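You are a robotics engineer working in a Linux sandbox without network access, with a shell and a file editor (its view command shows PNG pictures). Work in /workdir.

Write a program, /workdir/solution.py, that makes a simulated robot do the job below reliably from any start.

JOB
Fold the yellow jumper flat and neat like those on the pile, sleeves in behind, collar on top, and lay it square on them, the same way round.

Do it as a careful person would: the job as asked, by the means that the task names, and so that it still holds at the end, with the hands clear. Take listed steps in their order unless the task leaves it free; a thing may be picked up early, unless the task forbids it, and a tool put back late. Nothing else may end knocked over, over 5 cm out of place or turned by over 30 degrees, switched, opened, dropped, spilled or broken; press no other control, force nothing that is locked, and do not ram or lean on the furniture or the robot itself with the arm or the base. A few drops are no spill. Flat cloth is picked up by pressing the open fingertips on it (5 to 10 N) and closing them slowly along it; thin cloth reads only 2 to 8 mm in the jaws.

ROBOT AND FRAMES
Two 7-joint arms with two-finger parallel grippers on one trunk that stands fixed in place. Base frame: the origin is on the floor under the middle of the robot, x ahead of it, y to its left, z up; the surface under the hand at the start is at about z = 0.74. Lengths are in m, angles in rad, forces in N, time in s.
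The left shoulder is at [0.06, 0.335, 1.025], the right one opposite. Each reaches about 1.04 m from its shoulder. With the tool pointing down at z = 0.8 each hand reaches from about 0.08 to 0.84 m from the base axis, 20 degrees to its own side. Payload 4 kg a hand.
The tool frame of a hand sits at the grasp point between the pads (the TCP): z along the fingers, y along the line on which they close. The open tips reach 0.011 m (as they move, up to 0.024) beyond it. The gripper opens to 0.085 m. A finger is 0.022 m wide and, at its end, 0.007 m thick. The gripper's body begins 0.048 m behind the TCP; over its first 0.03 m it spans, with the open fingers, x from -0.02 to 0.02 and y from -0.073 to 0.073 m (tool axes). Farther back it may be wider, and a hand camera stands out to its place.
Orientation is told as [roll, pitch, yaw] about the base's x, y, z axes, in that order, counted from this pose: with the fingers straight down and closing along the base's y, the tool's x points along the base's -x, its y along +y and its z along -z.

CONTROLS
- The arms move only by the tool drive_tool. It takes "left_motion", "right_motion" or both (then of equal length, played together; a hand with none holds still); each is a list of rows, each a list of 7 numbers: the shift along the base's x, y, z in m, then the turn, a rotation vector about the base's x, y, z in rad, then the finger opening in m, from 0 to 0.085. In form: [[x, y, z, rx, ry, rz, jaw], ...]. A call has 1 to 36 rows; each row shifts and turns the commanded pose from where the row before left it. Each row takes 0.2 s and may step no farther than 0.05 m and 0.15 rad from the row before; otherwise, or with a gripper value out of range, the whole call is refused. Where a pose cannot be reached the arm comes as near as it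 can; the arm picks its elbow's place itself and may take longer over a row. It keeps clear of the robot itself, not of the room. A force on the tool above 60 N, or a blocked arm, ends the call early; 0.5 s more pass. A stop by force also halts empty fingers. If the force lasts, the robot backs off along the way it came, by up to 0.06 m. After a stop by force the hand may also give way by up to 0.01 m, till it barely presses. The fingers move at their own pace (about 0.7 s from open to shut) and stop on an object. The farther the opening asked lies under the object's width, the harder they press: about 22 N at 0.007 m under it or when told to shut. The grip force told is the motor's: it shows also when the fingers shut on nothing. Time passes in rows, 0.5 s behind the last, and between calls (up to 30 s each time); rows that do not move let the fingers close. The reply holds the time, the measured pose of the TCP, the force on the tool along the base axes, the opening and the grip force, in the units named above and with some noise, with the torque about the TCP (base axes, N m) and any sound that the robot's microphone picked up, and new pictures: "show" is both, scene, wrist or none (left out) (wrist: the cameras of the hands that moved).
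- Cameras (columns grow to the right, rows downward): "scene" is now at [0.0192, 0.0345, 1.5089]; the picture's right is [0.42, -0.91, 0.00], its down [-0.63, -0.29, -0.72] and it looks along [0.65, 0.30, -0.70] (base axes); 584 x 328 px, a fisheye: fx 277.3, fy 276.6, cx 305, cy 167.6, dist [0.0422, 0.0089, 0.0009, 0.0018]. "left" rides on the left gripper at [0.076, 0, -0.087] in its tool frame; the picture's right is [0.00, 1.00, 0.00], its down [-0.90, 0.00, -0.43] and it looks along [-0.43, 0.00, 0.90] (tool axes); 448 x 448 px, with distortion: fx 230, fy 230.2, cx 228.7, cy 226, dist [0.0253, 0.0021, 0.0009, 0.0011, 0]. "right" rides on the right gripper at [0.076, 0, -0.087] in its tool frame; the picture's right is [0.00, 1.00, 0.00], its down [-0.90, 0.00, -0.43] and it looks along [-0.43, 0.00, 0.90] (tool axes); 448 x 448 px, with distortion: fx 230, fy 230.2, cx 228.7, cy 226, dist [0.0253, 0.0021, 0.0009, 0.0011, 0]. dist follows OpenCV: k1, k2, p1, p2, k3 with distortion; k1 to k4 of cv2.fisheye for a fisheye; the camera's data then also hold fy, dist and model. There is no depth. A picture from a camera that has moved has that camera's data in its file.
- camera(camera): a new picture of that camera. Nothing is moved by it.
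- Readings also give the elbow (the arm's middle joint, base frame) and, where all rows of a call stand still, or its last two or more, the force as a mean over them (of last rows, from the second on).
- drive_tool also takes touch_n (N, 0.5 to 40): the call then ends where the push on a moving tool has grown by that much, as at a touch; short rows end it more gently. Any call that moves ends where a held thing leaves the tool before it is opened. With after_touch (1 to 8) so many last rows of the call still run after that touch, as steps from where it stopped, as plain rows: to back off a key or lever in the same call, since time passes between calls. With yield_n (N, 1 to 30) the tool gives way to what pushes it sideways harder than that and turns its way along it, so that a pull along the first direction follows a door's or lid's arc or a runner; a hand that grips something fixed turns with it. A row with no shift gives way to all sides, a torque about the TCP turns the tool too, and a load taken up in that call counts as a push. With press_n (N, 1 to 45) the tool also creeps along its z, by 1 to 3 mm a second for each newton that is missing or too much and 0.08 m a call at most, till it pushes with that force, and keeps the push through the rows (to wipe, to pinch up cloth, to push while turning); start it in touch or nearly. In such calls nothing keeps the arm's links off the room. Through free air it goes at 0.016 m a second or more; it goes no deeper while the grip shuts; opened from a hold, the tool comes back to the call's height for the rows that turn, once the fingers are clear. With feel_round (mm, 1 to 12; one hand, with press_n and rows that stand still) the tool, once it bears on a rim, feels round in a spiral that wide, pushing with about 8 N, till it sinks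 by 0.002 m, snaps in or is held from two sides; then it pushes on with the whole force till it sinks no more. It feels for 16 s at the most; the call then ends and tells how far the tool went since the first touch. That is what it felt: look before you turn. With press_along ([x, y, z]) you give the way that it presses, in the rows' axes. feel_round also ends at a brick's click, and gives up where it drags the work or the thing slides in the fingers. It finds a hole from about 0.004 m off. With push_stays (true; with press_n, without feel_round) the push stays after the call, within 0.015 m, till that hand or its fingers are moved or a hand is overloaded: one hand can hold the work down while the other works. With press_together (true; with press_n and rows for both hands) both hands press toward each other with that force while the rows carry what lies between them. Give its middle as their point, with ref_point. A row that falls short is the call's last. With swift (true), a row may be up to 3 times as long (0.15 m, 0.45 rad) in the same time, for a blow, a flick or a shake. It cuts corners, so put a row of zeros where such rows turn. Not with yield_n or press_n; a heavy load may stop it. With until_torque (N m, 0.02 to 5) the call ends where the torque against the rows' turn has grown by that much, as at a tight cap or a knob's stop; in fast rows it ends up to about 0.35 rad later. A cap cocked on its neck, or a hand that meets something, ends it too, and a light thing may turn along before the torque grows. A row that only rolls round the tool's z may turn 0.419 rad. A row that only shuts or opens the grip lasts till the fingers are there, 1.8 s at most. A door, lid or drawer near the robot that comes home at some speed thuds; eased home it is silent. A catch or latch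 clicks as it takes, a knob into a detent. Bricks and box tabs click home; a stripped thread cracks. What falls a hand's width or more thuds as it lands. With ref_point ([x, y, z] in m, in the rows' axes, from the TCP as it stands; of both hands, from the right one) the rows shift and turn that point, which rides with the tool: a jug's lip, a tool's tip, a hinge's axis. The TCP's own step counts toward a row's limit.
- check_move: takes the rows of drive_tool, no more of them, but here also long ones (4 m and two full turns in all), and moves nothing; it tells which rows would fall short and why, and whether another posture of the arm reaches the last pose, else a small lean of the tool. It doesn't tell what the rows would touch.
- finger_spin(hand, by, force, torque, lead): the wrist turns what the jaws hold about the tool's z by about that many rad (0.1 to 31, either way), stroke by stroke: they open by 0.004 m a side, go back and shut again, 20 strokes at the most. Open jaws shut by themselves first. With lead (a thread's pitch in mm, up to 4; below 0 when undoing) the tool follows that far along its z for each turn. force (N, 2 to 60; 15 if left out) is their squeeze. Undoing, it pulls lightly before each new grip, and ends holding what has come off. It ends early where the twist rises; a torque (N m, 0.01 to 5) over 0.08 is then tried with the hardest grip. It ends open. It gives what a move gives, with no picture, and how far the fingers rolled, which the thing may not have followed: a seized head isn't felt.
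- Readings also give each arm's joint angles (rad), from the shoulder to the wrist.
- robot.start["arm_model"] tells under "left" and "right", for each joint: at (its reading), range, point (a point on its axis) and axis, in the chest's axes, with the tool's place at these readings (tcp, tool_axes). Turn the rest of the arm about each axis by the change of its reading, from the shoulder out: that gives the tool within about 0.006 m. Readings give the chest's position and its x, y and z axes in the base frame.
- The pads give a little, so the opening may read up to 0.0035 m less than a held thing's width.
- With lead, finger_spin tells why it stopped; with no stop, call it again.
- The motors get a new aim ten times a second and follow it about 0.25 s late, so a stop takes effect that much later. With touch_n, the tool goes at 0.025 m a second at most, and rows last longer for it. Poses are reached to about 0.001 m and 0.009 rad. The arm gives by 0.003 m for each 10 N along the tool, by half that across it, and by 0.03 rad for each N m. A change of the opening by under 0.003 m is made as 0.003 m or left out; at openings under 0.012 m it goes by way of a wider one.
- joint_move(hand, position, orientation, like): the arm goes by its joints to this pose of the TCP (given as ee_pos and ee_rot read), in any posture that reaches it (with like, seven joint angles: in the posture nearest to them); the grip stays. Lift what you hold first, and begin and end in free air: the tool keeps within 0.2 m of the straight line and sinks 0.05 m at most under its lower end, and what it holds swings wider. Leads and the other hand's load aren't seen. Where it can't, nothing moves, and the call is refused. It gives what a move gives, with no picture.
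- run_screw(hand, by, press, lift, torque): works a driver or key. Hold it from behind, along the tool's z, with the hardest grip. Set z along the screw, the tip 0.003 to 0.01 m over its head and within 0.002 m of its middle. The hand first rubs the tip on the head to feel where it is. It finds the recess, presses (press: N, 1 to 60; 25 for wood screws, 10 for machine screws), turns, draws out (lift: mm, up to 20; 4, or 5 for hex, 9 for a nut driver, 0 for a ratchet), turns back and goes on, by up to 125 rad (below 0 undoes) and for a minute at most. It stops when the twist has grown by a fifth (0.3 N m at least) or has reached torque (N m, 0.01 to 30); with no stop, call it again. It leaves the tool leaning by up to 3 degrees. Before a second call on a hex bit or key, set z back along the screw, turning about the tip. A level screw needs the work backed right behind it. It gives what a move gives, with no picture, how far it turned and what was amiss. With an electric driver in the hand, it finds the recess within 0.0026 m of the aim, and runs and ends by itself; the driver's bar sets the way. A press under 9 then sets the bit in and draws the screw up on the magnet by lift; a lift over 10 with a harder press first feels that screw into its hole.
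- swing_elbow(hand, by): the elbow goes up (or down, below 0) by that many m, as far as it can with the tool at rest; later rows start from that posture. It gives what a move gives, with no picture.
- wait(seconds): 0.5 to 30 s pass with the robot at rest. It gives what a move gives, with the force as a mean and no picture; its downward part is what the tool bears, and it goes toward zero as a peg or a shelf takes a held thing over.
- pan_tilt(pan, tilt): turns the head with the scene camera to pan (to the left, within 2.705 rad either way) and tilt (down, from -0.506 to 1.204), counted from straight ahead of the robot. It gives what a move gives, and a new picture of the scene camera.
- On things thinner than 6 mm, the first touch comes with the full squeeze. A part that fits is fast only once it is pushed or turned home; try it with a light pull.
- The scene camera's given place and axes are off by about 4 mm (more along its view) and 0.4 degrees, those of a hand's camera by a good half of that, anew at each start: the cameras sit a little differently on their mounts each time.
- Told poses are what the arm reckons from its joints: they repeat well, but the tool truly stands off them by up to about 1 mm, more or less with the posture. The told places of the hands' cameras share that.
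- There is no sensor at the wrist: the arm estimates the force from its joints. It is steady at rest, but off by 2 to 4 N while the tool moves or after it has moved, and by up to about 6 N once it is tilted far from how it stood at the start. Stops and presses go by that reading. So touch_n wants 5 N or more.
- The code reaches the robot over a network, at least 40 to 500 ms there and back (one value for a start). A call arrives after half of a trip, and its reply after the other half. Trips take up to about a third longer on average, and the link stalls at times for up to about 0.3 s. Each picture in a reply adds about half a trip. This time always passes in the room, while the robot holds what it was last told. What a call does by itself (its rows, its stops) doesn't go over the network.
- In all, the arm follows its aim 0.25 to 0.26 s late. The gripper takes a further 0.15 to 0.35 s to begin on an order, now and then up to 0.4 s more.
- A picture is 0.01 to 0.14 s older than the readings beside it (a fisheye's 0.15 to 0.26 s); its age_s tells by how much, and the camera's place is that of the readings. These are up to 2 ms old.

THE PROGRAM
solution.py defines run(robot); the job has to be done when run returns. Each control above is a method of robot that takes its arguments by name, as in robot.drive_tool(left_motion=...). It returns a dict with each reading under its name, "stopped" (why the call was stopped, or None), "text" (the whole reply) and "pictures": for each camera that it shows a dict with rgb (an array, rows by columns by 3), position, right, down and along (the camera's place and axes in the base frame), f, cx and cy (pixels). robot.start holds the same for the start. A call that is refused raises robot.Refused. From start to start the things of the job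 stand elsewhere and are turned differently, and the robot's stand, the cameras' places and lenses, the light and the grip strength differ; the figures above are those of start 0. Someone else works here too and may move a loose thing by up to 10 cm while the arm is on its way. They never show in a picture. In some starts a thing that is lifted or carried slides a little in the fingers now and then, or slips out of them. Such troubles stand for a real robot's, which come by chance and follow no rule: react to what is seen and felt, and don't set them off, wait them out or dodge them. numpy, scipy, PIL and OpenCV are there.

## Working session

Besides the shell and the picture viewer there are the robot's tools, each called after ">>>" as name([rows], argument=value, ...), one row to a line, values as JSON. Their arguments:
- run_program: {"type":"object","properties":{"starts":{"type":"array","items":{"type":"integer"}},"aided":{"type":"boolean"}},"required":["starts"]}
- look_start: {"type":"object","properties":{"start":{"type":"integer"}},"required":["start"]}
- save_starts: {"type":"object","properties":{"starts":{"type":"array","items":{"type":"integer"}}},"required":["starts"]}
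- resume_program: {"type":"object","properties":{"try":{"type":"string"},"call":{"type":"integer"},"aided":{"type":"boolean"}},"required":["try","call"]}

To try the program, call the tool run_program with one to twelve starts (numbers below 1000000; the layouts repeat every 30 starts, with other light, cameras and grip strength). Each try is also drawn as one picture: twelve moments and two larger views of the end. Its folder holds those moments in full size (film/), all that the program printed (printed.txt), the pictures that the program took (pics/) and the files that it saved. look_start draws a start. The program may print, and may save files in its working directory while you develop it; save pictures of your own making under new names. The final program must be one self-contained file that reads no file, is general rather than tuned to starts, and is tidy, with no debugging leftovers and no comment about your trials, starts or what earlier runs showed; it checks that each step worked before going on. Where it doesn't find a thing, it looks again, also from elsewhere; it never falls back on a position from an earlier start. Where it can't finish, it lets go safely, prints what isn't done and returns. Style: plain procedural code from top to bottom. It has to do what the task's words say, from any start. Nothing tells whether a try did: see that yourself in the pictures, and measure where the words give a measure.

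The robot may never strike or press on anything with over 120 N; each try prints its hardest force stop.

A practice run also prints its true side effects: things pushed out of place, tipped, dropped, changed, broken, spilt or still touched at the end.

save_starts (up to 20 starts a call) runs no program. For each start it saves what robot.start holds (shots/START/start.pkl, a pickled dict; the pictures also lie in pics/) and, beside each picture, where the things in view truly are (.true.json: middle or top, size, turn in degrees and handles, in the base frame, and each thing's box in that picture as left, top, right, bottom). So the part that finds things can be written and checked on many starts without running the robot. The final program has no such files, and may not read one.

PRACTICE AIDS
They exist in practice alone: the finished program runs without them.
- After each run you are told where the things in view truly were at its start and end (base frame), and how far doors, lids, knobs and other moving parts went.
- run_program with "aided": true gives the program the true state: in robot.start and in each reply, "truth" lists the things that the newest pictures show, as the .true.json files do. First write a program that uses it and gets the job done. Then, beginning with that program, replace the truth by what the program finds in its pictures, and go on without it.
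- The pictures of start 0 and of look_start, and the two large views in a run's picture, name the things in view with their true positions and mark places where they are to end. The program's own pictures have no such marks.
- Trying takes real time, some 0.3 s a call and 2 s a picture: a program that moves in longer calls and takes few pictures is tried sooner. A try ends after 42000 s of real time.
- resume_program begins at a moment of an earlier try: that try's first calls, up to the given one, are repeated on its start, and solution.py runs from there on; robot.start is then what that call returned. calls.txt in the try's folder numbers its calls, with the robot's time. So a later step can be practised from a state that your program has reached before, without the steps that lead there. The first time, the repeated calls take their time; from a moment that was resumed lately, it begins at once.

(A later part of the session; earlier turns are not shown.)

View /tmp/a.png

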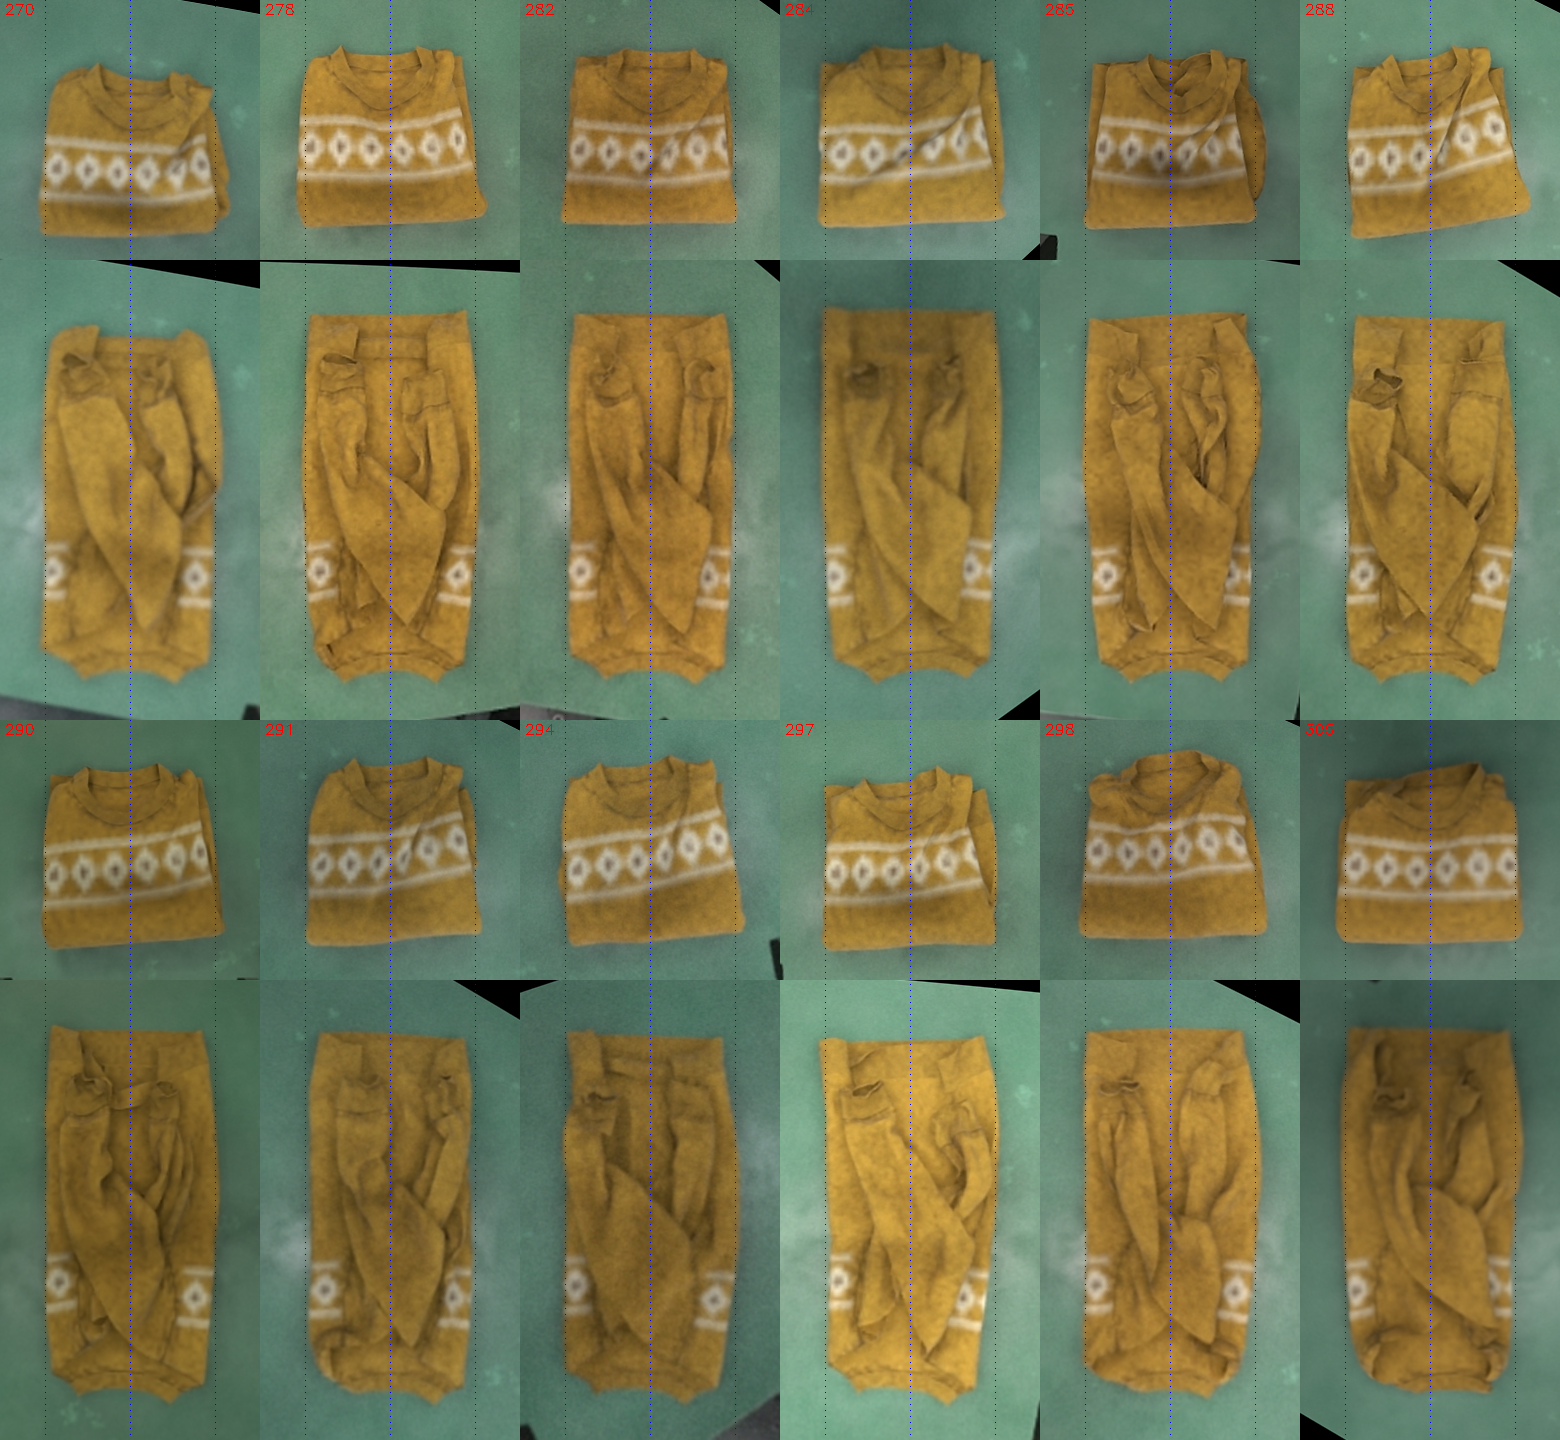

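```bash
cd /workdir; cmp solution.py dev/final_033.py && echo same; cmp solution.py runs/033_start270/solution.py && echo "same as run"; grep -nE "open\(|import |DEV|truth|trial|start [0-9]" solution.py; grep -n "print(" solution.py; python3 - <<'EOF'
import ast,re
s=open('/workdir/solution.py').read(); t=ast.parse(s)
names=[n.name for n in t.body if isinstance(n,(ast.FunctionDef,ast.ClassDef))]+[x.id for n in t.body if isinstance(n,ast.Assign) for y in n.targets for x in ast.walk(y) if isinstance(x,ast.Name)]
print('unused:',[n for n in names if len(re.findall(r'\b'+n+r'\b',s))<2])
EOF
```

```text
same
same as run
11:from types import SimpleNamespace
13:import cv2
14:import numpy as np
15:from scipy import ndimage, optimize
16:from scipy.spatial.transform import Rotation
271:        print("While parking:", setback)
289:    print("The %s arm keeps its posture." % hand)
649:def footprint(outline):
661:def body_footprint(first):
663:    return footprint([(SHOULDER_POINT[0], first), (CHEST_HALF + HAND_ROOM, first + ARMHOLE[1]),
701:    return choose_place(footprint([(0.05, -0.05), (0.07, 0.1), (0.1, 0.33)]), [pair[::SIGN[taker]] for pair in holds],
707:    covered = body_footprint(0.07) + footprint([(HEM_HALF, -0.05), (HEM_HALF, 0.07)])
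709:    for u, v in footprint([(0.05, 0), (0.025, 0.24)]):
937:    print("Setback:", setback)
942:            print("While letting go:", hindrance)
1174:    middle, flanks = middle_of(jumper), body_footprint(-LENGTH / 2)
1246:    hands = footprint([(0.08, -half - HAND_ROOM), (0.11, -half), (0.11, half), (0.08, half + 0.03)])
1253:        goal = better_place(middle_of(jumper), footprint([(FOLDED_HALF, -LENGTH / 2), (FOLDED_HALF, LENGTH / 2)]),
1411:        print("Not done:", setback)
1424:            print("The jumper lies folded on the pile.")
1429:        print("Not done: the jumper does not lie folded on the pile.")
unused: ['run']
```

```bash
cd /workdir && cmp solution.py dev/final_033.py && echo same && python3 -m py_compile solution.py && echo compiles && wc -l solution.py && grep -nE "open\(|np\.load|pickle|imread|truth|DEV" solution.py; echo done
```

```text
same
compiles
1430 solution.py
done
```

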